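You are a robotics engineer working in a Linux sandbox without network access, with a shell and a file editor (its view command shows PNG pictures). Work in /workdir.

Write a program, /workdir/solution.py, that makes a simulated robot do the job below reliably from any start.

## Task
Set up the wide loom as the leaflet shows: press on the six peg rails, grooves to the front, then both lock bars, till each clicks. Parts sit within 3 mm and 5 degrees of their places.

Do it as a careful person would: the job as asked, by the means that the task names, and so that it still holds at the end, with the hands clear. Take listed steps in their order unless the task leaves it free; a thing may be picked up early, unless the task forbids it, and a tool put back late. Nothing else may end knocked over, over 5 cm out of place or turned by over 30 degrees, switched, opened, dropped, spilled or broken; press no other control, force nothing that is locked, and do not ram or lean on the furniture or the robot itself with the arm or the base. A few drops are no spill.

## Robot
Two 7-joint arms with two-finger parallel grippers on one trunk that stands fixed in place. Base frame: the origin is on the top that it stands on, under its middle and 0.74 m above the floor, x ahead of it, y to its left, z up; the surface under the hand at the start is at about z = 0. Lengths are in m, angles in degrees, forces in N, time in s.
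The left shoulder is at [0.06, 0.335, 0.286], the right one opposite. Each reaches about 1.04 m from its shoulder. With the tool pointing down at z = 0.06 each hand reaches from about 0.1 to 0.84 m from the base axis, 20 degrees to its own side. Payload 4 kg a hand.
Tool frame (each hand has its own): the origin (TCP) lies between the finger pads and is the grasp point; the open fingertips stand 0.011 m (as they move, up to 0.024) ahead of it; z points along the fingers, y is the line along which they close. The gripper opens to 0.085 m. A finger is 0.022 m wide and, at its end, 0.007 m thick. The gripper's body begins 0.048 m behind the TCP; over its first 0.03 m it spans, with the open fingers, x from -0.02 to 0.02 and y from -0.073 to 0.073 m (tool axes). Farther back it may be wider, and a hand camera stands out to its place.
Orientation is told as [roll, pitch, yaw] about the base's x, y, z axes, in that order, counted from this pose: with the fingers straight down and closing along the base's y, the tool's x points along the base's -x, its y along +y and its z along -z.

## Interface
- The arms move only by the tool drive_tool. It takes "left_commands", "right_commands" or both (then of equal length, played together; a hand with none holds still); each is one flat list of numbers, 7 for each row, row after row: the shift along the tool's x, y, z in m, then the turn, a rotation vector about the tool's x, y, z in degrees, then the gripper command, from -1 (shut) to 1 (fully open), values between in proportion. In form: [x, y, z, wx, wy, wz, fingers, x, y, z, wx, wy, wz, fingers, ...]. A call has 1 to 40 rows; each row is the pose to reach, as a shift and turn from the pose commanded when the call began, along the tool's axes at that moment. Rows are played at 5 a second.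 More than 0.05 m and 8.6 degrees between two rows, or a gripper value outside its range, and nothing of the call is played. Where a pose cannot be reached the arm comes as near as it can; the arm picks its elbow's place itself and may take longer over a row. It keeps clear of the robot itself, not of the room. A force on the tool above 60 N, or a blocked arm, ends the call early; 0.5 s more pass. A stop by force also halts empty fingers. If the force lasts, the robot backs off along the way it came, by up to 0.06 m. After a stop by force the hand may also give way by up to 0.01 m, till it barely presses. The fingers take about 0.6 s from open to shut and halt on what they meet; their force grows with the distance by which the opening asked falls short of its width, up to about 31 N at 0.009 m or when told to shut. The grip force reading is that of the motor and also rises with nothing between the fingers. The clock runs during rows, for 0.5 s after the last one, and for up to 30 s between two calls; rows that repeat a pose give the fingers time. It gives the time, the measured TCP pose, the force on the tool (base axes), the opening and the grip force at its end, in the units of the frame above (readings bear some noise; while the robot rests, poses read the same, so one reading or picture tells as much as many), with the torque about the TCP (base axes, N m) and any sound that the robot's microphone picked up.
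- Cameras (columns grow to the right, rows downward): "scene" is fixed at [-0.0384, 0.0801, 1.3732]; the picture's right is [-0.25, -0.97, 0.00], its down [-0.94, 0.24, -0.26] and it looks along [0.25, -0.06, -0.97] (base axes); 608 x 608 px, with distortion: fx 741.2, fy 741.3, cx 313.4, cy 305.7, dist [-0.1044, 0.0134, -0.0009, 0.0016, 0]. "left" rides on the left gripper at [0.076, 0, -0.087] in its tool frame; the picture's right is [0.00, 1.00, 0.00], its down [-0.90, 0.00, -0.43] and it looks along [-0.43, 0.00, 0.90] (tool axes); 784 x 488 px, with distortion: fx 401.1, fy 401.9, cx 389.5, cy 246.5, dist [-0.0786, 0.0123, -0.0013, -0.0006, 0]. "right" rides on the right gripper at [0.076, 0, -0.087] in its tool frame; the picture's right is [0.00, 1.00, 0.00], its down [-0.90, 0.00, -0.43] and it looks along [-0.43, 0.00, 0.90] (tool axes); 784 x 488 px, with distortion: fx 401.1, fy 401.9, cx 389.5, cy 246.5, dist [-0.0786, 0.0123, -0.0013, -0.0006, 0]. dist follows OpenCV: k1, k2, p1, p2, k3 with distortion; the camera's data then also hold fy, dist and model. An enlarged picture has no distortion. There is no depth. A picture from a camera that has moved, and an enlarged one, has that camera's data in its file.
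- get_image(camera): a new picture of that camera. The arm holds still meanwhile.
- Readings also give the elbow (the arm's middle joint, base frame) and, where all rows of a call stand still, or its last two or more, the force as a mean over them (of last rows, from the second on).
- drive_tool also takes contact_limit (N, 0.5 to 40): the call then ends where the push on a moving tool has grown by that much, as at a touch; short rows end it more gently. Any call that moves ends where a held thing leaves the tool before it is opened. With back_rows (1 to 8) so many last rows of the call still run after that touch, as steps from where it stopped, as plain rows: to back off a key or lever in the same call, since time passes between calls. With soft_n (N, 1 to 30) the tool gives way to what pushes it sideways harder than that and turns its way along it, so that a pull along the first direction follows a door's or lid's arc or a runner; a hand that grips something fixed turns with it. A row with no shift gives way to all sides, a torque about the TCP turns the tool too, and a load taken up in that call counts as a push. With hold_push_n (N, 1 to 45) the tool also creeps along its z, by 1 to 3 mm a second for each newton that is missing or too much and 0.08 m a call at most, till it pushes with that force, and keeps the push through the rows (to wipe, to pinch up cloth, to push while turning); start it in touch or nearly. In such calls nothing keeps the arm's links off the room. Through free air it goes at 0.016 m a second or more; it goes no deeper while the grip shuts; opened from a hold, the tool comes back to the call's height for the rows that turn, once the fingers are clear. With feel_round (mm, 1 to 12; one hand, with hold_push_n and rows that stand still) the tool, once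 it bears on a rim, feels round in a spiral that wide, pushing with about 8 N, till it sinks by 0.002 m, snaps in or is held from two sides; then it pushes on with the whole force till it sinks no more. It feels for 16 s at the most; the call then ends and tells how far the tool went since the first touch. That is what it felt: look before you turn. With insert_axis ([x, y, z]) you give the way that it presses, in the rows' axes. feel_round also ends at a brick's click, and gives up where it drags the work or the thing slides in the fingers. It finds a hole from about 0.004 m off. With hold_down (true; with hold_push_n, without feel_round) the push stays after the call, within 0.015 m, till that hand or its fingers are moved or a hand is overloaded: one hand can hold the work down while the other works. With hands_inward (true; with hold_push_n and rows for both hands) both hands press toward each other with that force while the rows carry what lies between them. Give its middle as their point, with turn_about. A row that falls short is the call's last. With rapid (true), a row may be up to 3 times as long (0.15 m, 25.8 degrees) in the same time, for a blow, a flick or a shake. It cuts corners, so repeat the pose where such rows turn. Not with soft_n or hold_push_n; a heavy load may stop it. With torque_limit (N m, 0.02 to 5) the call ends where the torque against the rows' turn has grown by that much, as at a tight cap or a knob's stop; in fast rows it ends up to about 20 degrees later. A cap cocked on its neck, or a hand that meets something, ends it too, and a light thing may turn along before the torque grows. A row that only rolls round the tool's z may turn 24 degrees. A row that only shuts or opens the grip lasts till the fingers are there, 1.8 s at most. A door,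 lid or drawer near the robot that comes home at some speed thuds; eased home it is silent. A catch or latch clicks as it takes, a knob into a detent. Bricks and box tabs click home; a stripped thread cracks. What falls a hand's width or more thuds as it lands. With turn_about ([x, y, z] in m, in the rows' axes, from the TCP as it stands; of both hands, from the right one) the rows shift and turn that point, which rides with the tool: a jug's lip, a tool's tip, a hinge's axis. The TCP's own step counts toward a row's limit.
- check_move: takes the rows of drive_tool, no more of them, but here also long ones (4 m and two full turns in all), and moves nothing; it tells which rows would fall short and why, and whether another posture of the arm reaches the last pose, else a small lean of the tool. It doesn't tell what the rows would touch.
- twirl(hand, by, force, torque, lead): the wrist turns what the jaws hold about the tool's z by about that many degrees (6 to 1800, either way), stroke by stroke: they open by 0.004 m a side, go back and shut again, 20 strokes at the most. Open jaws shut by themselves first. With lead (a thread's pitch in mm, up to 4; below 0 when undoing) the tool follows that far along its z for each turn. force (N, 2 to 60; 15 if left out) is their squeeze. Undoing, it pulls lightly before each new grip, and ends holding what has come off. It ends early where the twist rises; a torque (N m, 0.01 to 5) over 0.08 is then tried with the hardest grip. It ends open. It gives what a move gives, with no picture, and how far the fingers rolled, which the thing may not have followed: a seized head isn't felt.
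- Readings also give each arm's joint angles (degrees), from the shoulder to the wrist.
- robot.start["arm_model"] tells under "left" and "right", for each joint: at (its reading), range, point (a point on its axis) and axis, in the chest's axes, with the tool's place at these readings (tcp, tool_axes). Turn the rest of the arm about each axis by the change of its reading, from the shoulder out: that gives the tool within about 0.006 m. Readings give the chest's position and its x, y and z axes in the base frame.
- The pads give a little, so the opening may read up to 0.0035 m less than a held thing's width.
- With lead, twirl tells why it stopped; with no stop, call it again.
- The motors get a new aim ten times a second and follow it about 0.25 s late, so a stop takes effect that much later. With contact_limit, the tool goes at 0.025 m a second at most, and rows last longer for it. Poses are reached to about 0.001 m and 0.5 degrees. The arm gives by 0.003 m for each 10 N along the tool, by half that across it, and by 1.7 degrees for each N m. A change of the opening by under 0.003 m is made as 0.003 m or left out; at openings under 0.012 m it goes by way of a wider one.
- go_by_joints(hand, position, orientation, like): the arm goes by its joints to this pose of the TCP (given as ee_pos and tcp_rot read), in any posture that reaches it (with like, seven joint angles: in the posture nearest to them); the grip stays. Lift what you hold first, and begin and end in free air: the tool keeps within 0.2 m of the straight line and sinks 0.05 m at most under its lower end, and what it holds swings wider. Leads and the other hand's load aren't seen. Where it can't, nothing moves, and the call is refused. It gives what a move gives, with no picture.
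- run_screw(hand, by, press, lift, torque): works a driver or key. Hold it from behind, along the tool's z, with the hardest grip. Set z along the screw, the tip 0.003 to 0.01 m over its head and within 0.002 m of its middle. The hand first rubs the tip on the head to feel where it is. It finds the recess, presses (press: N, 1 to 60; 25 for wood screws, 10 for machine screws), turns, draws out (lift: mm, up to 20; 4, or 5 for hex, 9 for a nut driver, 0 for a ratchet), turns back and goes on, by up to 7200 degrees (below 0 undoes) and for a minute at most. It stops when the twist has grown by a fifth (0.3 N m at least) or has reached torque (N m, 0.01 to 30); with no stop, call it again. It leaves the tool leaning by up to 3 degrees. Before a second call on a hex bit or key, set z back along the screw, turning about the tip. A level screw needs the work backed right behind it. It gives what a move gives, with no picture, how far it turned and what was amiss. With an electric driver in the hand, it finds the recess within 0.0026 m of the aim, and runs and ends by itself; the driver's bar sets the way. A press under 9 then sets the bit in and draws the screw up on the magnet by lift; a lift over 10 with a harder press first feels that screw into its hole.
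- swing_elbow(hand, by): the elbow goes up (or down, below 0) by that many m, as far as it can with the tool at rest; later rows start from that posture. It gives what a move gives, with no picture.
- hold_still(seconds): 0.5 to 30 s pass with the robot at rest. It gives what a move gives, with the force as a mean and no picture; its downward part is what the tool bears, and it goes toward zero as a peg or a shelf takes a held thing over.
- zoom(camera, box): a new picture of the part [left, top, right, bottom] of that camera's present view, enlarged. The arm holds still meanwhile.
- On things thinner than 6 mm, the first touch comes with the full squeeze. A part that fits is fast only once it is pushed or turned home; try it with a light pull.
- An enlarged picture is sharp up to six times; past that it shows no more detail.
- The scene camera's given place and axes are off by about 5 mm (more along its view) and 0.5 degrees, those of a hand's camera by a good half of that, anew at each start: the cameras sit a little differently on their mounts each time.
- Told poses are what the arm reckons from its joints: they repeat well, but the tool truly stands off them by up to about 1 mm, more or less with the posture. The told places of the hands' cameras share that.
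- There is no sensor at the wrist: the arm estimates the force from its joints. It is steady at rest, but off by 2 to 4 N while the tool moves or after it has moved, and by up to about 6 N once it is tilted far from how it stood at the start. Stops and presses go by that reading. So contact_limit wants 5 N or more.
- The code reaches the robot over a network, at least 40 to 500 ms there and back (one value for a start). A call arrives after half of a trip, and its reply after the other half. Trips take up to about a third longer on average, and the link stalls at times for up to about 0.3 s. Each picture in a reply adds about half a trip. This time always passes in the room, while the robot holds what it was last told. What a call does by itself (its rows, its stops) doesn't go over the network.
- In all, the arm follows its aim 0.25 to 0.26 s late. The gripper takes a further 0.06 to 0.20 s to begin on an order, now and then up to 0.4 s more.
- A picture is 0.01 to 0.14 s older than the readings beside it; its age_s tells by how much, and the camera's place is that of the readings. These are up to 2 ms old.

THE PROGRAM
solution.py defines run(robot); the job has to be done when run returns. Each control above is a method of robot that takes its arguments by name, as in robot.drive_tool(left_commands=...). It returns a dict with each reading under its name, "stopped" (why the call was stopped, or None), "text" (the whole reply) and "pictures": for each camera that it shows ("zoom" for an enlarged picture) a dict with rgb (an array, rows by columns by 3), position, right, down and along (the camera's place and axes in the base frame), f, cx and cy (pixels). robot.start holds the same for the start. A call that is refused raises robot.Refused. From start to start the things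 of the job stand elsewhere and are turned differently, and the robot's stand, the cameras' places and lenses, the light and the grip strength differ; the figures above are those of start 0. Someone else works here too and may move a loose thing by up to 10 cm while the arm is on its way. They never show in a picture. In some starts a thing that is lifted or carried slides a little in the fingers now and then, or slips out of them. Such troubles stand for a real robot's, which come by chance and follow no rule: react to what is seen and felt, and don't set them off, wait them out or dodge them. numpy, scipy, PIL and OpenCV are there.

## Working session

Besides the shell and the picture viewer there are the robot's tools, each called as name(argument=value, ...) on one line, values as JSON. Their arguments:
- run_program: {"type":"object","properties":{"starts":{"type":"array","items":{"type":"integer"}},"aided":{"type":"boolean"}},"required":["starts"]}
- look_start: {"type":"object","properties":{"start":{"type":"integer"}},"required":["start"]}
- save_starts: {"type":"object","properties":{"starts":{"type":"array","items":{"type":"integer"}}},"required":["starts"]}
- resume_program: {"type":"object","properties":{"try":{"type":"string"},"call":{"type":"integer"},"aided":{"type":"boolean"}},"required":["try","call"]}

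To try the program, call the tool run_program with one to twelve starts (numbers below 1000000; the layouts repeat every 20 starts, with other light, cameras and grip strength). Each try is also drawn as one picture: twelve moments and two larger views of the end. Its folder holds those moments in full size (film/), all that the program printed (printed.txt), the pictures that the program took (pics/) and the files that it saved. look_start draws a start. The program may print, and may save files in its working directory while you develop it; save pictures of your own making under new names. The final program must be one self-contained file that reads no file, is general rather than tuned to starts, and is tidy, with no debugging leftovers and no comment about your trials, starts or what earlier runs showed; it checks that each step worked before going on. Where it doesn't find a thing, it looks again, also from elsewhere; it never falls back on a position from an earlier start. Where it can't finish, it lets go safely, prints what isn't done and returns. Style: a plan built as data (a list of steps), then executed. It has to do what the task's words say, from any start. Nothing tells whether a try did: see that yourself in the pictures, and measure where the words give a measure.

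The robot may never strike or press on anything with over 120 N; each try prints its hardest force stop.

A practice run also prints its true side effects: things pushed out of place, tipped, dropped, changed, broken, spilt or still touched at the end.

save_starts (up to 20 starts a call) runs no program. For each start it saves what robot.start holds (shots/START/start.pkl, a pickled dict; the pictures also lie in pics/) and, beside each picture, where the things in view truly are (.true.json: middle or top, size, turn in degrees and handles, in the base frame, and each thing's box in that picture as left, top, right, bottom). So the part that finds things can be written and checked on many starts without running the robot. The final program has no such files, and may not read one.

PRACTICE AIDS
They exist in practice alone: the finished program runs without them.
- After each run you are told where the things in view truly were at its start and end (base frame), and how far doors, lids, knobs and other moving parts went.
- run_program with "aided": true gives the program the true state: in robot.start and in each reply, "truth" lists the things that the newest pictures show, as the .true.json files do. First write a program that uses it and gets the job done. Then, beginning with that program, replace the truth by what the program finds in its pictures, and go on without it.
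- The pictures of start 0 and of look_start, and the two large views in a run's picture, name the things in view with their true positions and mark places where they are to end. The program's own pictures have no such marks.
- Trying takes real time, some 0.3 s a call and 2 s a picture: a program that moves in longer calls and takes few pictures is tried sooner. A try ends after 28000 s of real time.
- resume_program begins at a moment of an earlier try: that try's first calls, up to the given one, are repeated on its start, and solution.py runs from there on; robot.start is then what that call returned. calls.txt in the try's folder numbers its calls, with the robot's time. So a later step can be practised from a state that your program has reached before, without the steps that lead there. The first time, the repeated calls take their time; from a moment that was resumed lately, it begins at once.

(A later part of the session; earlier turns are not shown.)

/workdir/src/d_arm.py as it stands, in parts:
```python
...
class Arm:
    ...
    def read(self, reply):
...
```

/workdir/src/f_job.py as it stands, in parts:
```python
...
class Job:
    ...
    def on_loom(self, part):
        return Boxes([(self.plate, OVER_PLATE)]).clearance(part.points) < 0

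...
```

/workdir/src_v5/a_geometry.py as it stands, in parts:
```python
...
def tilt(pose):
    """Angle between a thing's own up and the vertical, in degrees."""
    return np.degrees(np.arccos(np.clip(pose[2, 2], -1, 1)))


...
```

```bash
cd /workdir && cat final.sh && wc -l src/*.py && cat src/f_job.py
```

```text
#!/bin/bash
cd /workdir; cat src/a_geometry.py src/b_vision.py src/c_find.py src/d_arm.py src/e_plan.py src/f_job.py | grep -v "^ *log(" > solution.py; python3 -c "import solution"
  237 src/a_geometry.py
  232 src/b_vision.py
  169 src/c_find.py
  360 src/d_arm.py
  124 src/e_plan.py
  601 src/f_job.py
 1723 total


# ---------------------------------------------------------------- the job

GROOVE_PROOF = 25.0     # evidence needed for a rail's direction
GONE = 0.35             # a match too poor to be put down to glare
PRESS_IN_HAND, PRESS_ON_TOP = 28.0, 38.0    # newtons
ALL_ROUND = range(0, 360, 30)
TRIES = 12


class Job:
    """What is known of the plate and the parts, and the steps that work on them."""

    def __init__(self, robot):
        self.robot = robot
        self.room = Room()
        self.arms = [Arm(robot, name, self.room) for name in ("right", "left")]
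        self.scene_gains = white_balance(robot.start["pictures"]["scene"]["rgb"])
        self.plate = None
        self.datum = None   # where the hand that was calibrated first found the plate
        self.boards = []
        self.loose = []
        self.seated = []
        self.spots = []     # level places on the boards where rails lay

    # ---- what is where

    def at_seat(self, seat):
        return Part(seat.colour, self.plate @ seat.pose)

    def parts(self, but=None):
        """The seated and the loose parts."""
        return ([self.at_seat(seat) for seat in self.seated if seat is not but]
                + [part for part in self.loose if part is not but])

    def loom_shape(self):
        return PLATE + [solid for seat in self.seated for solid in moved(KINDS[seat.colour].shape, seat.pose)]

    def obstacles(self, but, with_supports=True):
        boxes = [(self.plate, hull) for hull in PLATE_HULLS]
        boxes += [(part.pose, hull) for part in self.parts(but) for hull in part.kind.hulls]
        if with_supports:
            boxes += [(np.eye(4), TABLE_HULL)] + [(board, BOARD_HULL) for board in self.boards]
            if but.snag is not None:
                boxes.append((shift(z=but.snag - but.pose[2, 3]) @ levelled(but.pose), SNAG_HULL))
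        return Boxes(boxes)

    def bodies(self, colour=None):
        """Convex pieces of the known parts, or of those of one colour."""
        return [piece for part in self.parts() if colour in (None, part.colour)
                for piece in pieces(part.kind.shape, part.pose)]

    def clear_view(self, view, part, but=None):
        """A view without the other parts that may hide a part or blend into it."""
        level = part.lowest + 0.005
        return view.without([piece for other in self.parts(but or part)
                             for piece in pieces(other.kind.shape, other.pose)
                             if other.colour == part.colour or piece[:, 2].max() > level])

    def on_loom(self, part):
        return Boxes([(self.plate, OVER_PLATE)]).clearance(part.points) < 0

    def missing(self, colour):
        """How many parts of a colour are neither seated nor known to lie somewhere."""
        return sum(seat.colour == colour for seat in SEATS) - sum(part.colour == colour for part in self.parts())

    def scene(self):
        return View(self.robot.get_image(camera="scene")["pictures"]["scene"], self.scene_gains)

    # ---- moving the hands about

    def use(self, arm):
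        """Get the other arm out of the way and this one above everything."""
        for other in self.arms:
            if other is not arm:
                other.park()
        arm.rise_to(0.085)

    def look_at(self, point, height, yaws=ALL_ROUND, aside=0.0, arms=None):
        """A view from a hand whose camera has a point in the free upper part of its picture; None if out of reach."""
        target, options = shift(*point[:2]), []
        for arm, yaw, extra, lean in itertools.product(arms or self.arms, yaws, (0, 0.04, 0.08), (0, 10, 20)):
            pose = pointing_down((0, 0, height + extra), yaw) @ shift(x=0.36 * (height + extra + 0.07) - 0.076)
            pose = shift(*turn("z", yaws[0])[:3, 1] * aside) @ pose
            outward = turn("z", heading(target[:3, 3] - arm.chain.shoulder))
            pose = target @ outward @ turn("y", lean) @ inverse(outward) @ pose
            turning = abs(wrap(yaw - heading(-arm.pose[:3, 0])))
            options.append((20 * extra + 0.03 * lean + 0.3 * arm.parked + 0.003 * turning
                            + 2 * np.linalg.norm(arm.chain.reach(pose)), arm, pose))
        best = (np.inf, None, None)
        for cost, arm, pose in sorted(options, key=lambda option: option[0]):
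            if cost < best[0]:
                best = min(best, (cost + arm.strain(pose), arm, pose), key=lambda option: option[0])
        _, arm, pose = best
        if arm is None:
            return None
        self.use(arm)
        arm.move(pose, NARROW if arm.load is None else None)
        return arm.look()

    # ---- finding the plate and the parts

    def see_plate(self, view):
        """Update the plate's pose from a view; tells whether it was found."""
        shape = self.loom_shape()
        result = None
        if self.plate is not None:
            view = view.without([piece for part in self.loose for piece in pieces(part.kind.shape, part.pose)])
            flat = levelled(self.plate)
            flat[2, 3] = PLATE_TOP
            result = fit(shape, [view], flat, spread([5, 5, 1], [0.25, 0.25, 2]))
        if result is None or not result.holds(0.7, 150):
            result = best_supported([result, find_plate(view, shape)])
        log('plate', result, result and result.pose)
        if result is not None:
            self.plate = result.pose
        return result is not None

    def seek_plate(self, arms=None):
        """Look for the plate where it was, where the scene camera shows mint, and then all over."""
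        def places():
            if self.plate is not None:
                yield self.plate[:2, 3]
            patch = mint_patch(self.scene())
            if patch is not None:
                yield patch.mean(0)
            yield from ((0.30, y) for y in (0.1, -0.1, 0.3))

        for place, height in ((p, h) for p in places() for h in (0.18, 0.26)):
            view = self.look_at(place, height, arms=arms)
            if view is None:
                continue
            for arm in arms or ():
                if arm.load is not None:
                    view = view.without(pieces(arm.load.kind.shape, arm.pose @ arm.load.pose), 6)
            if self.see_plate(view):
                return view
        raise Trouble("the plate is nowhere to be seen")

    def take_stock(self, view):
        """Strike off loose parts that are gone from a view, and add those that are new in it."""
        for part in list(self.loose):
            clear = self.clear_view(view, part)
            result = fit(part.kind.shape, [clear], part.pose, spread([3, 3, 2], [1, 4, 2]), (6, 3, 2))
            if result.points > 100 and result.match < GONE:
                self.loose.remove(part)
        for colour in KINDS:
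            arrows = pieces([solid for solid in PLATE if solid.colour == colour], self.plate)
            for strip in strips(view, colour, self.bodies(colour) + arrows):
                part = identify(view.without(self.bodies(colour)), colour, strip)
                if part is None:
                    continue
                clear = self.clear_view(view, part)
                result = fit(part.kind.shape, [clear], part.pose, ANYHOW, (5, 3, 2))
                log('new', colour, result, result.pose)
                if result.holds(0.72, 120):
                    self.loose.append(Part(colour, result.pose, stray=bool(self.spots)))
                    settle(self.loose[-1], [clear])

    def search(self, colour):
        """Look round until every loose part of a colour is accounted for."""
        def places():
            if self.room.lost_at is not None:
                yield self.room.lost_at, 0.18, ALL_ROUND
            for arm in self.arms:
                arm.park()
            hints = [strip for strip in strips(self.scene(), colour, self.bodies(colour))
                     if strip[0][0] < self.room.front + 0.03 and strip[2] > 0.06]
            for middle, angle, _ in sorted(hints, key=lambda s: abs(s[2] - KINDS[colour].length))[:3]:
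                yield middle, 0.15, (angle + 90, angle - 90)
                yield middle, 0.15, (angle, angle + 180)
            for yaws in ((180, 150, 210), (90, -90)):
                for aside in (0.0, -0.2, 0.2, -0.36, 0.36):
                    yield (0.30, self.plate[1, 3] + aside), 0.22, yaws

        for place, height, yaws in places():
            view = self.look_at(place, height, yaws)
            if view is not None:
                self.see_plate(view)
                self.take_stock(view)
            if self.missing(colour) <= 0:
                break
        self.room.lost_at = None

    def find_missing(self):
        for colour in KINDS:
            if self.missing(colour) > 0:
                self.search(colour)

    def examine(self, part):
        """Measure a part from both sides and, for an upright rail, tell which way its grooves face."""
        kind, whole, views, evidence, misses = part.kind, [], [], 0.0, 0
        axis = heading(part.pose[:3, 1])
        for aside, yaws in ((0.11, (axis, axis + 180)), (-0.11, (axis, axis + 180)),
                            (0.0, (axis + 90,)), (0.0, (axis - 90,)), (0.0, (axis + 45, axis - 135))):
            view = self.look_at(part.pose[:3, 3], 0.11 + max(part.lowest, LEVELS[1]), yaws, aside)
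            if view is None:
                continue
            whole.append(view)
            view = self.clear_view(view, part)
            result = refit(part, views[-1:] + [view])
            log('examining', result, inverse(part.pose) @ result.pose)
            if result.holds(0.6):
                views.append(view)
                part.pose = result.pose
            misses += result.points > 80 and result.match < GONE
            needs_front = kind.has_front and part.side == 0
            evidence = sum(groove_evidence(kind, view, part.pose) for view in views if needs_front)
            if misses > 1 or len(views) > 1 and (abs(evidence) > GROOVE_PROOF or not needs_front):
                break
        if misses > 1 or not views:
            self.loose.remove(part)
            self.room.lost_at = part.pose[:3, 3]
            raise Trouble(f"a {part.colour} part is no longer to be seen where it was")
        part.pose = fit(kind.shape, views[-2:], part.pose @ FLIPS[int(evidence < 0)], ANYHOW, (4, 3, 2)).pose
        settle(part, views[-2:])
        log('examined', part.colour, len(views), round(evidence), part.pose)
        self.measure_neighbours(part, whole[-2:])

    def measure_neighbours(self, part, views):
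        """Measure again the loose parts that lie close enough to a part to be in the fingers' way."""
        bounds = Boxes([(part.pose, hull) for hull in part.kind.hulls])
        for other in self.loose:
            if other is not part and bounds.clearance(other.points, 0.04) < 0.04:
                clear = [self.clear_view(view, other) for view in views]
                result = refit(other, clear)
                log('neighbour', other.colour, result, other.pose, result.pose)
                if result.holds(0.6, 200):
                    other.pose = result.pose
                    settle(other, clear)

    # ---- taking and putting down

    def see_load(self, arm):
        """Measure how the part sits in the fingers; returns the view with that part left out."""
        kind, view = arm.load.kind, arm.look()
        held = arm.pose @ arm.load.pose
        clear = [self.clear_view(view, Part(arm.load.colour, held))]
        result = fit(kind.shape, clear, held, spread([1.5, 6, 2], [3, 0.2, 1]), (30, 12, 5, 3, 2))
        slide = to_twist(inverse(held) @ result.pose)
        if not result.holds(0.8) or np.abs(slide).max() > 0.05 or np.abs(slide[:3]).max() > 0.004:
            for pitch, along in itertools.product((0, -10, 10, -22, 22), (0, -0.012, 0.012)):
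                other = fit(kind.shape, clear, held @ shift(y=along) @ turn("x", pitch),
                            spread([2, 8, 4], [5, 1, 2]), (40, 20, 10, 5, 3, 2))
                if other.points > 80 and other.misfit < result.misfit - 0.08:
                    result = other
        log('load', result, inverse(held) @ result.pose, arm.opening)
        if not result.holds(0.55, 60):
            raise Trouble(f"the {arm.load.colour} part is not in the fingers as it was taken")
        arm.load.pose = inverse(arm.pose) @ result.pose
        return view.without(pieces(kind.shape, result.pose), 3)

    def pick(self, part, transfer):
        """Look once more from close by, grip the part and lift it."""
        arm, grip = transfer.arm, transfer.grip
        self.use(arm)
        above = shift(z=0.05) @ part.pose @ grip.pose
        arm.settle_at(shift(z=max(0.09 - above[2, 3], 0)) @ above, grip.opening)
        result = fit(part.kind.shape, [self.clear_view(arm.look(), part)], part.pose, ON_LEVEL)
        log('pick', arm.name, result, inverse(part.pose) @ result.pose, grip.pose, grip.width, grip.cost, transfer.cost)
        if result.points > 60:
            if result.match < 0.55 or np.linalg.norm(result.pose[:3, 3] - part.pose[:3, 3]) > 0.006:
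                arm.shunned.append(part.pose @ grip.pose)
                raise Trouble(f"a {part.colour} part is not under the hand as expected")
            part.pose = result.pose
        goal = part.pose @ grip.pose
        arm.slide(shift(z=0.03) @ goal)
        if arm.lower(goal) > 0.003:
            part.snag = apply(arm.pose, hand_points(grip.opening))[:, 2].min()
            raise Trouble("the fingers met something on the way down")
        arm.grip(0)
        log('grip', arm.opening, arm.pose[:3, 3] - goal[:3, 3], arm.force)
        if arm.opening < 0.004 or abs(arm.opening - grip.width) > grip.slack:
            arm.shunned.append(goal)
            raise Trouble(f"the fingers did not close on the {part.colour} part as planned")
        self.loose.remove(part)
        arm.load = Part(part.colour, inverse(grip.pose))
        arm.rise_to(arm.pose[2, 3] + max(CARRY_HEIGHT - part.lowest, 0.04), step=0.015)

    def release(self, arm, margin):
        """Open a little and draw the fingers out along themselves."""
        self.room.lost_at = (arm.pose @ arm.load.pose)[:3, 3]
        arm.load = None
        arm.grip(arm.opening + margin)
        arm.slide(arm.pose @ shift(z=-0.045), 0.012)
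        arm.rise_to(0.09)

    def put_down(self, arm, goal, margin=0.010):
        """Carry the held part to a free place and leave it there."""
        tool = goal @ inverse(arm.load.pose)
        arm.move(shift(z=CARRY_HEIGHT - LEVELS[1]) @ tool)
        arm.lower(shift(z=0.0007) @ tool)
        self.release(arm, margin)

    def free_spots(self, part, roll):
< truncated lines 307-324 >
...m."""
        goals = self.free_spots(part, np.sign(part.side) * (90 - STAND_UP_SWING))
        transfer = best_transfer(self.arms, part.pose, lengthwise_grips(part), goals, self.obstacles(part), 8)
        if transfer is not None:
            print(f"standing up a {part.colour} part")
            self.pick(part, transfer)
            self.put_down(transfer.arm, transfer.goal, 0.005)
        return transfer is not None

    def next_grips(self, part, seat):
        """(arm, grip in the part's frame, cost) for the step that follows once a part lies flat."""
        if abs(part.side) == 90:
            return [(arm, next(lengthwise_grips(part)).pose, 0.0) for arm in self.arms]
        if part.side == 0 and part.colour == seat.colour:
            grips = [grip for grip in upright_grips(part.kind) if grip.cost < 1.1 and grip.opening > grip.width + 0.01]
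            options = [(arm, grip.pose, grip.cost + arm.strain(self.at_seat(seat).pose @ grip.pose))
                       for arm in self.arms for grip in grips]
            return [option for option in options if np.isfinite(option[2])]
        return []

    def shift_part(self, part, seat):
        """Take a part however it lies and put it down flat at a free place that suits the next step."""
        onward = self.next_grips(part, seat)
        goals = [(goal, cost + min([5] + [more + arm.strain(goal @ grip) for arm, grip, more in onward]))
                 for goal, cost in self.free_spots(part, np.clip(part.side, -145, 145))
                 if np.linalg.norm((goal - part.pose)[:2, 3]) > 0.03]
        transfer = best_transfer(self.arms, part.pose, rough_grips(part), goals, self.obstacles(part), 30)
        if transfer is None:
            part.snag = None
            raise Trouble(f"no hand can get hold of a {part.colour} part")
        print(f"moving a {part.colour} part to a better place")
        self.pick(part, transfer)
        self.put_down(transfer.arm, transfer.goal)

    def set_aside(self, arm):
        """Put the held part down at a free place, rolled as it is or flat; tells whether there is such a place."""
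        arm.rise_to(0.13)
        part, tool = Part(arm.load.colour, arm.pose @ arm.load.pose), inverse(arm.load.pose)
        obstacles = self.obstacles(part)
        goals = [(goal, cost + arm.strain(goal @ tool) + obstacles.crowding(goal @ tool, arm.opening + 0.005))
                 for roll in (part.roll, part.side) for goal, cost in self.free_spots(part, roll)]
        goal, cost = min(goals, key=lambda option: option[1], default=(None, np.inf))
        if cost < 30:
            self.put_down(arm, goal, 0.006)
        return cost < 30

    def let_go(self):
        """After trouble: put down whatever a hand still holds, and lift the hands clear."""
        for arm, elsewhere in itertools.product(self.arms, (True, False)):
            try:
                if arm.load is None and arm.asked_opening == 0 and arm.pose[2, 3] < 0.08:
                    arm.grip(arm.opening + 0.008)
                elif arm.load is not None and not (elsewhere and self.set_aside(arm)):
                    arm.lower(shift(z=-apply(arm.pose, arm.load.points)[:, 2].min()) @ arm.pose)
                    self.release(arm, 0.010)
                arm.rise_to(0.10)
            except Trouble as trouble:
                print(f"while letting go: {trouble}")

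    # ---- pressing on

    def plan_seating(self, part, seat):
        goals = [(self.plate @ seat.pose @ flip, 0.0) for flip in FLIPS[:1 if part.kind.has_front else 2]]
        return best_transfer(self.arms, part.pose, upright_grips(part.kind), goals, self.obstacles(part), 12)

    def choose_part(self, seat):
        """The part to deal with next: one that is in the way or astray, else by the shortest ways to the seats."""
        parts = [part for part in self.loose if part.colour == seat.colour]
        first = [part for part in self.loose if self.on_loom(part)] or [part for part in parts if part.stray]
        if first:
            return max(first, key=lambda part: part.pose[2, 3])
        if not parts:
            raise Trouble(f"no loose {seat.colour} part is to be seen")
        seats = [seat] + [s for s in SEATS if s.colour == seat.colour and s is not seat and s not in self.seated]
        places = [self.at_seat(s).pose[:3, 3] for s in seats]

        def way(part, place):
            shoulders = [arm.chain.shoulder for arm in self.arms
                         if np.linalg.norm((part.pose[:3, 3] - arm.chain.shoulder)[:2]) < 0.6]
            cramped = min((max(0.28 - np.linalg.norm((place - shoulder)[:2]), 0) for shoulder in shoulders), default=0)
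            return np.sum((part.pose[:3, 3] - place) ** 2) + 2 * cramped

        return min(itertools.permutations(parts),
                   key=lambda order: sum(way(part, place) for part, place in zip(order, places)))[0]

    def fetch(self, seat):
        """Bring a part for a seat above it, setting parts right first if need be; returns the arm that holds it."""
        for _ in range(5):
            self.find_missing()
            part = self.choose_part(seat)
            self.examine(part)
            ready = part.colour == seat.colour and tilt(part.pose) < 20
            transfer = self.plan_seating(part, seat) if ready else None
            if transfer is not None:
                self.pick(part, transfer)
                transfer.arm.move(shift(z=CARRY_HEIGHT - transfer.goal[2, 3]) @ transfer.goal @ transfer.grip.pose)
                return transfer.arm
            if not (abs(part.pose[2, 0]) > 0.9 and self.stand_up(part)):
                self.shift_part(part, seat)
            self.search(part.colour)
        raise Trouble(f"a {seat.colour} part could not be set upright within reach")

    def line_up(self, arm, seat):
        """Bring the held part just above its seat, going by pictures that show both; returns its height."""
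        kind = arm.load.kind
        for number in range(10):
            view = self.see_load(arm)
            if not self.see_plate(view):
                self.seek_plate([arm])
            held, goal = arm.pose @ arm.load.pose, self.at_seat(seat).pose
            if not kind.has_front and held[:3, 1] @ goal[:3, 1] < 0:
                goal = goal @ END_FOR_END
            ends = apply(inverse(goal) @ held, [[0, -kind.length / 2, 0], [0, kind.length / 2, 0]])
            off = np.abs(np.r_[ends[:, 0], ends[:, 1].mean()]).max()
            log('line up', round(off * 1e3, 2), inverse(goal) @ held)
            if off < 0.001 + 0.0001 * number and np.abs(ends[:, 2] - kind.hover).max() < 0.004:
                return ends[:, 2].mean()
            tool = goal @ inverse(arm.load.pose)
            if not np.isfinite(arm.strain(tool)):
                raise Trouble(f"the {seat.name} is out of reach with this grip")
            if off > 0.008 or ends[:, 2].mean() > CARRY_HEIGHT:
                arm.rise_to(arm.pose[2, 3] + CARRY_HEIGHT - held[2, 3])
                arm.move(shift(z=CARRY_HEIGHT - goal[2, 3]) @ tool)
            elif arm.lower(shift(z=kind.hover) @ tool) > 0.004:
                arm.rise_to(arm.pose[2, 3] + 0.012)
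        raise Trouble(f"the {seat.name} could not be lined up")

    def push_home(self, seat):
        """Press with shut fingertips on a part that stands in its seat; tells whether it stands there."""
        part = self.at_seat(seat)
        top = part.pose @ shift(0, part.kind.press_place, part.kind.height)
        options = [(arm, pinch(top @ flip, 0, 0, 0, lean), 0.1 * abs(lean) + 0.3 * arm.parked)
                   for arm in self.arms for flip in FLIPS for lean in LEANS]
        arm, tool, _ = min(options, key=lambda option: option[0].strain(option[1]) + option[2])
        self.use(arm)
        arm.move(shift(z=0.05) @ tool, 0)
        clear = self.clear_view(arm.look(), part, seat)
        result = fit(part.kind.shape, [clear], part.pose, spread([3, 3, 3], [2, 3, 2]))
        off = to_twist(inverse(part.pose) @ result.pose)
        log('push', result, inverse(part.pose) @ result.pose)
        if result.points > 60 and (result.match < 0.55 or np.abs(off[:2]).max() > 0.003 or tilt(result.pose) > 10):
            return False
        arm.slide(shift(z=0.012) @ tool, 0.012)
        arm.press(0.012, 0.0015, PRESS_ON_TOP)
        arm.rise_to(0.10)
        return True

    # ---- the steps of the plan

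    def calibrate(self, name):
        """Find a hand camera's mounting error, and its arm's offset, by viewing the plate from four sides."""
        arm = next(arm for arm in self.arms if arm.name == name)
        self.seek_plate([arm])
        sightings = []
        facing = heading(self.plate[:3, 3] - arm.chain.shoulder) + 180
        for swing, height, aside in ((-105, 0.16, 0.04), (-35, 0.13, -0.04), (35, 0.17, 0.04), (105, 0.14, -0.04)):
            view = self.look_at(self.plate[:3, 3], height, [facing + swing], aside, [arm])
            result = view and fit(self.loom_shape(), [view], self.plate,
                                  spread([10, 10, 8], [1, 1, 2]), (24, 12, 6, 3, 2))
            if result and not result.holds(0.7, 150):
                result = find_plate(view, self.loom_shape())
            if result:
                log('sighting', result)
                sightings.append((view.told, inverse(view.pose) @ result.pose))
        if len(sightings) < 3:
            raise Trouble(f"the {name} camera got too few views of the plate")
        mount_error, plate, disagreement = solve_mount(sightings)
        log('mount', name, mount_error, plate, disagreement * 1e3)
        if disagreement > 0.0025:
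            raise Trouble(f"the {name} camera's views of the plate disagree")
        if self.datum is None:
            self.datum = plate[:3, 3]
        if np.linalg.norm(self.datum - plate[:3, 3]) < 0.006:
            arm.offset = self.datum - plate[:3, 3]
        arm.mount_error, arm.pose, self.plate = mount_error, shift(*arm.offset) @ arm.pose, shift(*arm.offset) @ plate

    def survey(self, name):
        """Note the parts and their board on one hand's side of the plate."""
        arm, views = next(arm for arm in self.arms if arm.name == name), []
        for aside in (0.16, 0.36):
            view = self.look_at((0.33, self.plate[1, 3] + arm.side * aside), 0.24, (180, 150, 210), arms=[arm])
            if view is not None:
                self.take_stock(view)
                views.append(view)
        board = find_board(views, [part for part in self.loose if arm.side * (part.pose - self.plate)[1, 3] > 0])
        if board is not None:
            self.boards.append(board)

    def count_parts(self):
        """Make sure that every part is found, and note the room that they mark out."""
        self.find_missing()
        for colour in KINDS:
            if self.missing(colour) > 0:
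                raise Trouble(f"a {colour} part is nowhere to be seen")
        places = np.array([part.pose[:3, 3] for part in self.loose])
        self.room.front = max(self.room.front, places[:, 0].max() + 0.03)
        self.room.right = min(self.room.right, np.sort(places[:, 1])[:len(places) // 2].mean() - 0.36)
        self.arms[0].parked = False
        self.spots = [shift(z=LEVELS[1] - part.pose[2, 3]) @ levelled(part.pose)
                      for part in self.loose if part.kind.has_front]

    def press_on(self, seat):
        """Fetch a part of the seat's colour and press it down until it clicks."""
        if seat in self.seated:
            return
        arm = self.fetch(seat)
        clicks = self.room.clicks
        try:
            arm.press(self.line_up(arm, seat), 0.0015, PRESS_IN_HAND)
            if self.room.clicks <= clicks:
                arm.rise_to(arm.pose[2, 3] + arm.load.kind.hover, step=0.004)
                arm.press(self.line_up(arm, seat), 0.003, PRESS_IN_HAND)
            self.release(arm, 0.006)
            if self.room.clicks <= clicks:
                self.push_home(seat)
        finally:
            if self.room.clicks > clicks:
                self.room.clicks, self.room.lost_at = clicks + 1, None
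                self.seated.append(seat)
                print(f"{seat.name}: clicked home")
        if seat not in self.seated:
            raise Trouble(f"the {seat.name} did not click")

    def secure(self, seats):
        """If a part was heard to pop out, find it among some seats and press it home again."""
        for seat in seats:
            if seat in self.seated and self.room.clicks < len(self.seated) and not self.push_home(seat):
                self.seated.remove(seat)
                self.room.lost_at = self.at_seat(seat).pose[:3, 3]
            self.press_on(seat)

    def inspect(self):
        """Measure every part against its place on the plate."""
        view = self.seek_plate()
        for seat in SEATS:
            part = self.at_seat(seat)
            clear = self.clear_view(view, part, seat)
            result = fit(part.kind.shape, [clear], part.pose, spread([2, 2, 1], [1, 1, 2]), (6, 3, 2))
            off = to_twist(inverse(part.pose) @ result.pose)
            gap, angle = np.linalg.norm(off[:3]), np.degrees(np.linalg.norm(off[3:]))
            verdict = "in place" if result.holds(0.55, 40) and gap < 0.003 and angle < 5 else "NOT confirmed"
            print(f"{seat.name}: {verdict} ({gap / MM:.1f} mm, {angle:.1f} degrees off)")

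    def clear_hands(self):
        for arm in self.arms:
            arm.park()


RAIL_SEATS = [seat for colour in ("pink", "blue") for seat in SEATS if seat.colour == colour]
BAR_SEATS = [seat for seat in SEATS if seat.colour == "purple"]
PLAN = [
    ("calibrate the right camera", Job.calibrate, "right"),
    ("survey the right side", Job.survey, "right"),
    ("calibrate the left camera", Job.calibrate, "left"),
    ("survey the left side", Job.survey, "left"),
    ("count the parts", Job.count_parts),
    *((f"press on the {seat.name}", Job.press_on, seat) for seat in RAIL_SEATS),
    ("make sure that the rails hold", Job.secure, RAIL_SEATS),
    *((f"press on the {seat.name}", Job.press_on, seat) for seat in BAR_SEATS),
    ("make sure that the lock bars hold", Job.secure, BAR_SEATS),
    ("inspect the loom", Job.inspect),
    ("clear the hands", Job.clear_hands),
]


def attempt(job, name, action, *arguments):
    """Carry out one step, letting go and starting it afresh after trouble; tells whether it got done."""
    for _ in range(TRIES):
        try:
            action(job, *arguments)
        except Trouble as trouble:
            print(f"{name}: {trouble}")
            job.let_go()
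        else:
            for arm in job.arms:
                arm.shunned.clear()
            return True
    return False


def run(robot):
    job = Job(robot)
    for number, step in enumerate(PLAN):
        if not attempt(job, *step):
            attempt(job, *PLAN[-1])
            print("Not done: " + "; ".join(name for name, *_ in PLAN[number:]))
            return
    print("The loom is set up.")
```

```bash
cd /workdir && cat src/e_plan.py
```

```text
# ---------------------------------------------------------------- choosing grips

LEANS = (0, 7, -7, 14, -14, 20, -20)
FLIPS = (np.eye(4), END_FOR_END)
STAND_UP_SWING = 60     # past the tipping point, so that the part drops onto its foot


@dataclass
class Grip:
    """The tool's pose in a part's frame, the width that is squeezed and the opening to come in with."""
    pose: np.ndarray
    width: float
    opening: float
    cost: float = 0.0
    slack: float = 0.004    # by how much the fingers may close on another width


@dataclass
class Transfer:
    """Which arm takes a part how, and the pose that the part is to get."""
    arm: Arm
    grip: Grip
    goal: np.ndarray
    cost: float


class Boxes:
    """Obstacles, given as pairs of a pose and a box's corners."""

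    def __init__(self, boxes):
        self.frames = np.array([inverse(pose)[:3] for pose, _ in boxes])
        self.lows = np.array([corners.min(0) for _, corners in boxes])[..., None]
        self.highs = np.array([corners.max(0) for _, corners in boxes])[..., None]
        self.top = max(apply(pose, corners)[:, 2].max() for pose, corners in boxes)

    def clearance(self, points, horizon=0.025):
        """Least distance from some points to a box, up to a horizon; below 0 inside."""
        local = self.frames[..., :3] @ points[points[:, 2] < self.top + horizon].T + self.frames[..., 3:]
        outside = np.maximum(self.lows - local, local - self.highs)
        distances = np.linalg.norm(np.maximum(outside, 0), axis=1) + np.minimum(outside.max(1), 0)
        return distances.min(initial=horizon)

    def crowding(self, tool, opening):
        """The cost of coming down to a tool pose with too little room for the hand."""
        hand = apply(tool, np.vstack([hand_points(opening), hand_points(opening + 0.003)]))
        gap = self.clearance(np.vstack([hand + rise * UP for rise in (0, 0.008, 0.016, 0.03)]), 0.0008)
        return 3000 * (0.0008 - gap) + 8000 * max(-gap, 0)


def pinch(frame, floor, width, place, lean):
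    """A grip across a frame's x from above, with its camera to the frame's -y and its tips at a height."""
    lowest_corner = 0.011 * abs(np.sin(np.radians(lean)))
    return (frame @ shift(0, -place, floor + lowest_corner) @ turn("x", -lean)
            @ pointing_down((0, 0, fingertip_reach(width)), 90))


def upright_grips(kind):
    """Grips across an upright part, off its middle so that the camera sees its near end."""
    for flip, lean, (rank, place), margin in itertools.product(
            FLIPS, LEANS, enumerate(kind.grip_places), (0.012, 0.006)):
        pose = pinch(np.eye(4), kind.grip_floor, kind.grip_width, place, lean)
        ahead, _, depth = apply(inverse(pose), [0, -kind.length / 2, 0.005])
        out_of_sight = max(ahead - 0.076 - 0.125 * depth, 0)
        yield Grip(flip @ pose, kind.grip_width, kind.grip_width + margin,
                   0.06 * abs(lean) + 1.0 * rank + (margin < 0.01) + 300 * out_of_sight)


def lengthwise_grips(part):
    """Grips on the pegs or handle of a part that lies on its side, with the camera on their side.

    Only the pads' edges take the pegs' tops: the thicker middle of a finger would wedge between two pegs.
    """
    kind, up = part.kind, np.sign(part.pose[2, 0])
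    axes = np.c_[[0, 0, 1], [0, up, 0], [-up, 0, 0]]
    for rank, (middle, width) in enumerate(kind.side_grips):
        height = fingertip_reach(width) + 0.0024 - kind.width / 2
        yield Grip(rigid(axes, (up * height, middle, kind.height + 0.0068)), width, width + 0.004, 0.5 * (rank // 2))


def rough_grips(part):
    """Grips across a part on whichever of its sides is uppermost, anywhere along it and at any depth."""
    skew = wrap(part.roll - part.side)
    for flip, place in itertools.product(FLIPS, np.arange(-0.09, 0.091, 0.01)):
        frame = turn("y", -part.side) @ flip
        points = apply(inverse(frame), part.kind.points)
        section = points[np.abs(points[:, 1] + place) < 0.012]
        for rise in (0.0015, 0.0055, 0.0088, 0.0105, 0.0135, 0.0175):
            floor = section[:, 2].min() + rise
            near, held = section[section[:, 2] > floor - 0.001], section[section[:, 2] > floor + 0.003]
            held = held[np.abs(held[:, 1] + place) < 0.007]
            if not len(held) or np.ptp(held[:, 0]) < max(np.ptp(near[:, 0]) - 0.001, 0.007):
                continue
            width, middle = np.ptp(near[:, 0]), (near[:, 0].min() + near[:, 0].max()) / 2
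            for lean, back, margin in itertools.product(
                    (0, 10, -10, 20, -20), {0, round(skew / 12) * 12}, (0.012, 0.005)):
                tips = frame @ shift(middle, 0, floor) @ turn("y", -back * flip[0, 0])
                yield Grip(pinch(tips, 0, width, place, lean), width, width + margin,
                           0.06 * abs(lean) + 0.04 * abs(back) + 20 * abs(place - 0.01) + 80 * rise + (margin < 0.01),
                           slack=0.02)


def best_transfer(arms, pose, grips, goals, obstacles, dearest):
    """The cheapest way to take a part from a pose to one of some (pose, cost) goals; None if all are too dear."""
    best, goals = Transfer(None, None, None, dearest), sorted(goals, key=lambda goal: goal[1])
    for grip in sorted(grips, key=lambda g: g.cost):
        if grip.cost >= best.cost:
            break
        start = pose @ grip.pose
        at_start = grip.cost + obstacles.crowding(start, grip.opening)
        for arm in arms if at_start < best.cost else ():
            taking = at_start + arm.strain(start) + 0.2 * arm.parked + 0.5 * np.linalg.norm(arm.chain.reach(start))
            for goal, cost in goals:
                if taking + cost >= best.cost:
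                    break
                total = taking + cost + arm.strain(goal @ grip.pose)
                if total < best.cost:
                    total += obstacles.crowding(goal @ grip.pose, grip.width + 0.005)
                if total < best.cost:
                    total += 1.5 * arm.halts(start, goal @ grip.pose)
                if total < best.cost:
                    best = Transfer(arm, grip, goal, total)
    return best if best.arm is not None else None
```

```bash
cd /workdir && cp -r src src_v6 && python3 - <<'E'
p='src/f_job.py'
s=open(p).read()
old="""            ready = part.colour == seat.colour and tilt(part.pose) < 20
"""
new="""            blocked = any(other is not part and self.on_loom(other) for other in self.loose)
            ready = part.colour == seat.colour and tilt(part.pose) < 20 and not blocked
"""
assert s.count(old)==1
open(p,'w').write(s.replace(old,new))
E
grep -n "OVER_PLATE" src/*.py; sed -n 300,328p src/f_job.py; cat src/a_geometry.py
```

```text
src/a_geometry.py:189:OVER_PLATE = block((-110, 110), (-100, 100), (-2, 60))
src/f_job.py:62:        return Boxes([(self.plate, OVER_PLATE)]).clearance(part.points) < 0
            middle = apply(part.pose, [0, 0, kind.height / 2])
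            spots.append((shift(*middle[:2], LEVELS[1]) @ rigid(levelled(part.pose)[:3, :3]), 0.0))
        rolled = turn("y", roll) @ shift(z=-kind.height / 2)
        rolled = shift(z=-Part(part.colour, rolled).lowest) @ rolled
        obstacles, goals = self.obstacles(part, with_supports=False), []
        for (spot, cost), flip, across, along in itertools.product(
                spots, FLIPS, (0, -0.012, 0.012, -0.024, 0.024), (0, 0.02)):
            goal = spot @ flip @ shift(across, along) @ rolled
            gap = obstacles.clearance(apply(goal, kind.points))
            if gap > 0.006:
                goals.append((goal, cost + 20 * (abs(across) + abs(along)) + 150 * max(0.022 - gap, 0)))
        return goals

    def stand_up(self, part):
        """Take a part that lies on its side by its pegs or handle and tip it onto its foot, if there is room."""
        goals = self.free_spots(part, np.sign(part.side) * (90 - STAND_UP_SWING))
        transfer = best_transfer(self.arms, part.pose, lengthwise_grips(part), goals, self.obstacles(part), 8)
        if transfer is not None:
            print(f"standing up a {part.colour} part")
            self.pick(part, transfer)
            self.put_down(transfer.arm, transfer.goal, 0.005)
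        return transfer is not None

    def next_grips(self, part, seat):
        """(arm, grip in the part's frame, cost) for the step that follows once a part lies flat."""
        if abs(part.side) == 90:
            return [(arm, next(lengthwise_grips(part)).pose, 0.0) for arm in self.arms]
        if part.side == 0 and part.colour == seat.colour:
            grips = [grip for grip in upright_grips(part.kind) if grip.cost < 1.1 and grip.opening > grip.width + 0.01]
"""Set up the wide loom: press three pink rails, three blue rails and two lock bars onto the plate.

Every part is located by fitting its known outline to the hand cameras' pictures.  Lengths are
in metres, except where a shape is given in millimetres.
"""
import copy
import functools
import itertools
from dataclasses import dataclass

import cv2
import numpy as np
from scipy.ndimage import maximum_filter1d
from scipy.optimize import least_squares
from scipy.spatial.transform import Rotation

MM = 0.001
UP = np.array([0.0, 0.0, 1.0])


# ---------------------------------------------------------------- rigid motions

def rigid(rotation=np.eye(3), position=(0, 0, 0)):
    pose = np.eye(4)
    pose[:3, :3], pose[:3, 3] = rotation, position
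    return pose


def shift(x=0.0, y=0.0, z=0.0):
    return rigid(position=(x, y, z))


def turn(axis, degrees):
    return rigid(Rotation.from_euler(axis, degrees, degrees=True).as_matrix())


def from_twist(twist):
    return rigid(Rotation.from_rotvec(twist[3:]).as_matrix(), twist[:3])


def to_twist(pose):
    return np.r_[pose[:3, 3], Rotation.from_matrix(pose[:3, :3]).as_rotvec()]


def inverse(pose):
    return rigid(pose[:3, :3].T, -pose[:3, :3].T @ pose[:3, 3])


def apply(pose, points):
    return np.asarray(points, float) @ pose[:3, :3].T + pose[:3, 3]


def heading(vector):
    return np.degrees(np.arctan2(vector[1], vector[0]))


def wrap(degrees):
    return (degrees + 180.0) % 360.0 - 180.0


def tilt(pose):
    """Angle between a thing's own up and the vertical, in degrees."""
    return np.degrees(np.arccos(np.clip(pose[2, 2], -1, 1)))


def levelled(pose):
    """The level frame at a pose whose y keeps the pose's heading."""
    return shift(*pose[:3, 3]) @ turn("z", heading(pose[:3, 1]) - 90)


def spread(shifts_mm, turns_deg):
    """Expected error of a pose along and about the axes of its level frame."""
    return np.r_[np.multiply(shifts_mm, MM), np.radians(turns_deg)]


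FINGERS_DOWN = turn("y", 180)


def pointing_down(position, yaw):
    return shift(*position) @ turn("z", yaw) @ FINGERS_DOWN


# ---------------------------------------------------------------- the kit
# Plate frame: on its top face, x to the right, y to the back (the way the printed arrows point).
# Part frame: under its middle, y along it, z up; a rail's grooves face -y.

@dataclass
class Solid:
    """A convex piece of a shape.  It hides pieces of the same or a lower layer."""
    colour: str
    corners: np.ndarray
    layer: int = 2
    weight: float = 1.0


def block(xs, ys, zs):
    return np.array(list(itertools.product(xs, ys, zs)), float) * MM


def bevelled(xs, ys, zs, bevel):
    x, y, z = ((low + bevel, high - bevel) for low, high in (xs, ys, zs))
    return np.vstack([block(xs, y, z), block(x, ys, z), block(x, y, zs)])


def column(x, y, rings, arc=(0, 330), sides=12):
    """Corners of a round piece from its (radius, height) rings."""
    a = np.radians(np.linspace(*arc, sides))
    return np.vstack([np.c_[x + r * np.cos(a), y + r * np.sin(a), np.full(sides, z)]
                      for r, z in rings]) * MM


def moved(shape, pose):
    return [Solid(s.colour, apply(pose, s.corners), s.layer, s.weight) for s in shape]


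def pieces(shape, pose):
    return [apply(pose, solid.corners) for solid in shape]


PLATE_TOP = 0.016
LEVELS = (0.0, 0.008, PLATE_TOP)    # table, parts boards, plate
STUDS = {"pink": (-50, 40), "blue": (-30, 50)}
LANES = [(-75 + 30 * i, ("pink", "blue")[i % 2]) for i in range(6)]
POSTS = [(x, y) for x in (-94, 94) for y in (-83, 83)]
PLATE_CORNERS = block((-110, 110), (-100, 100), (0,))
END_FOR_END = turn("z", 180)


@dataclass
class Kind:
    """One sort of part: how it looks, the room that it takes and where it is gripped."""
    shape: list
    hulls: list         # boxes round it, as corners
    length: float
    width: float
    height: float
    grip_width: float   # upright grip: width, height of the fingertips, places along it
    grip_floor: float
    grip_places: tuple
    side_grips: list    # lengthwise grips for standing it up: (middle, width)
    hover: float        # height over its seat at which it clears the studs or posts
    press_place: float  # where along it a push from above bears evenly
    has_front: bool

    def points(self):
        """Points all over its boxes."""
        return np.vstack([block(*(np.linspace(low, high, count) / MM
                                  for low, high, count in zip(hull.min(0), hull.max(0), (2, 30, 2))))
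                          for hull in self.hulls])


def rail_kind(colour, pegs):
    shape = [Solid(colour, bevelled((-6, 6), ys, (0, height), 0.5))
             for ys, height in (((-89, -73), 4), ((-75, 75), 9), ((73, 89), 4))]
    for y in pegs:
        for rings in ([(3.2, 9), (3.2, 23)], [(4, 20.9), (4, 22.5)]):
            shape.append(Solid(colour, column(0, y, rings, (-30, 210), 9)))
    hulls = [block((-6, 6), (-75, 75), (0, 9)), block((-6, 6), (-89, 89), (0, 4)),
             block((-4, 4), (pegs[0] - 4, pegs[-1] + 4), (9, 23))]
    side_grips = [(end * (pegs[-1] - span / 2) * MM, (span + 8) * MM) for span in (40, 20) for end in (-1, 1)]
    return Kind(shape, hulls, 0.178, 0.012, 0.023, 0.012, 0.0013, (0.018, 0.032, 0.004, 0.046),
                side_grips, 0.010, np.mean(STUDS[colour]) * MM, True)


def bar_kind():
    shape = [Solid("purple", bevelled((-7, 7), (-102, 102), (0, 11), 0.4), 3),
             Solid("purple", bevelled((-4.7, 4.7), (-20, 20), (9, 26.2), 1.4), 3)]
    hulls = [block((-7, 7), (-102, 102), (0, 11)), block((-5, 5), (-20, 20), (11, 26))]
    return Kind(shape, hulls, 0.204, 0.014, 0.026, 0.010, 0.0128, (0.017, 0.022), [(0.0, 0.040)], 0.019, 0.0, False)


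def plate_shape():
    shape = [Solid("mint", bevelled((-109.8, 109.8), (-99.8, 99.8), (-16, 0), 1.8), 0, 0.4)]
    for x, colour in LANES:
        arrow = np.array([[x - 4.75, -5.9, 0], [x + 4.75, -5.9, 0], [x, 8.1, 0]]) * MM
        shape.append(Solid(colour, arrow, 1, 1.5))
        shape += [Solid("grey", column(x, y, [(2.65, 0), (2.65, 4), (1.7, 5)]), 1, 0.4)
                  for y in STUDS[colour]]
    return shape + [Solid("grey", column(x, y, [(3.1, 0), (3.1, 15.8), (2.1, 16.8)]), 1, 0.4) for x, y in POSTS]


KINDS = {"pink": rail_kind("pink", range(-60, 61, 20)), "blue": rail_kind("blue", range(-50, 51, 20)),
         "purple": bar_kind()}
PLATE = plate_shape()
PLATE_HULLS = ([block((-110, 110), (-100, 100), (-16, 0))]
               + [block((x - 3, x + 3), (y - 3, y + 3), (0, 17)) for x, y in POSTS]
               + [block((x - 2.5, x + 2.5), (y - 2.5, y + 2.5), (0, 5)) for x, colour in LANES for y in STUDS[colour]])
OVER_PLATE = block((-110, 110), (-100, 100), (-2, 60))
TABLE_HULL = block((-2000, 2000), (-2000, 2000), (-100, 0))
BOARD_HULL = block((-110, 110), (-130, 130), (-8, 0))
SNAG_HULL = block((-25, 25), (-100, 100), (-50, 0))
BOARD = [Solid("wood", BOARD_HULL, 0)]


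@dataclass(eq=False)
class Seat:
    """A part's place on the plate."""
    name: str
    colour: str
    pose: np.ndarray


@dataclass(eq=False)
class Part:
    """A loose part and where it was seen last."""
    colour: str
    pose: np.ndarray
    stray: bool = False     # turned up after the parts were counted
    snag: float = None      # height at which the fingers met something beside it

    @property
    def kind(self):
        return KINDS[self.colour]

    @property
    def points(self):
        return apply(self.pose, self.kind.points)

    @property
    def lowest(self):
        return self.points[:, 2].min()

    @property
    def roll(self):
        """Its turn about its own length, from upright."""
        return -np.degrees(np.arctan2(self.pose[2, 0], self.pose[2, 2]))

    @property
    def side(self):
        """The nearest roll at which it has a side on top."""
        return 90 * round(self.roll / 90)


SEATS = [Seat(f"{colour} rail in lane {i + 1}", colour, shift(x=x * MM)) for i, (x, colour) in enumerate(LANES)]
SEATS += [Seat(f"{end} lock bar", "purple", shift(0, y, 0.004) @ turn("z", 90))
          for end, y in (("front", -0.083), ("back", 0.083))]
```

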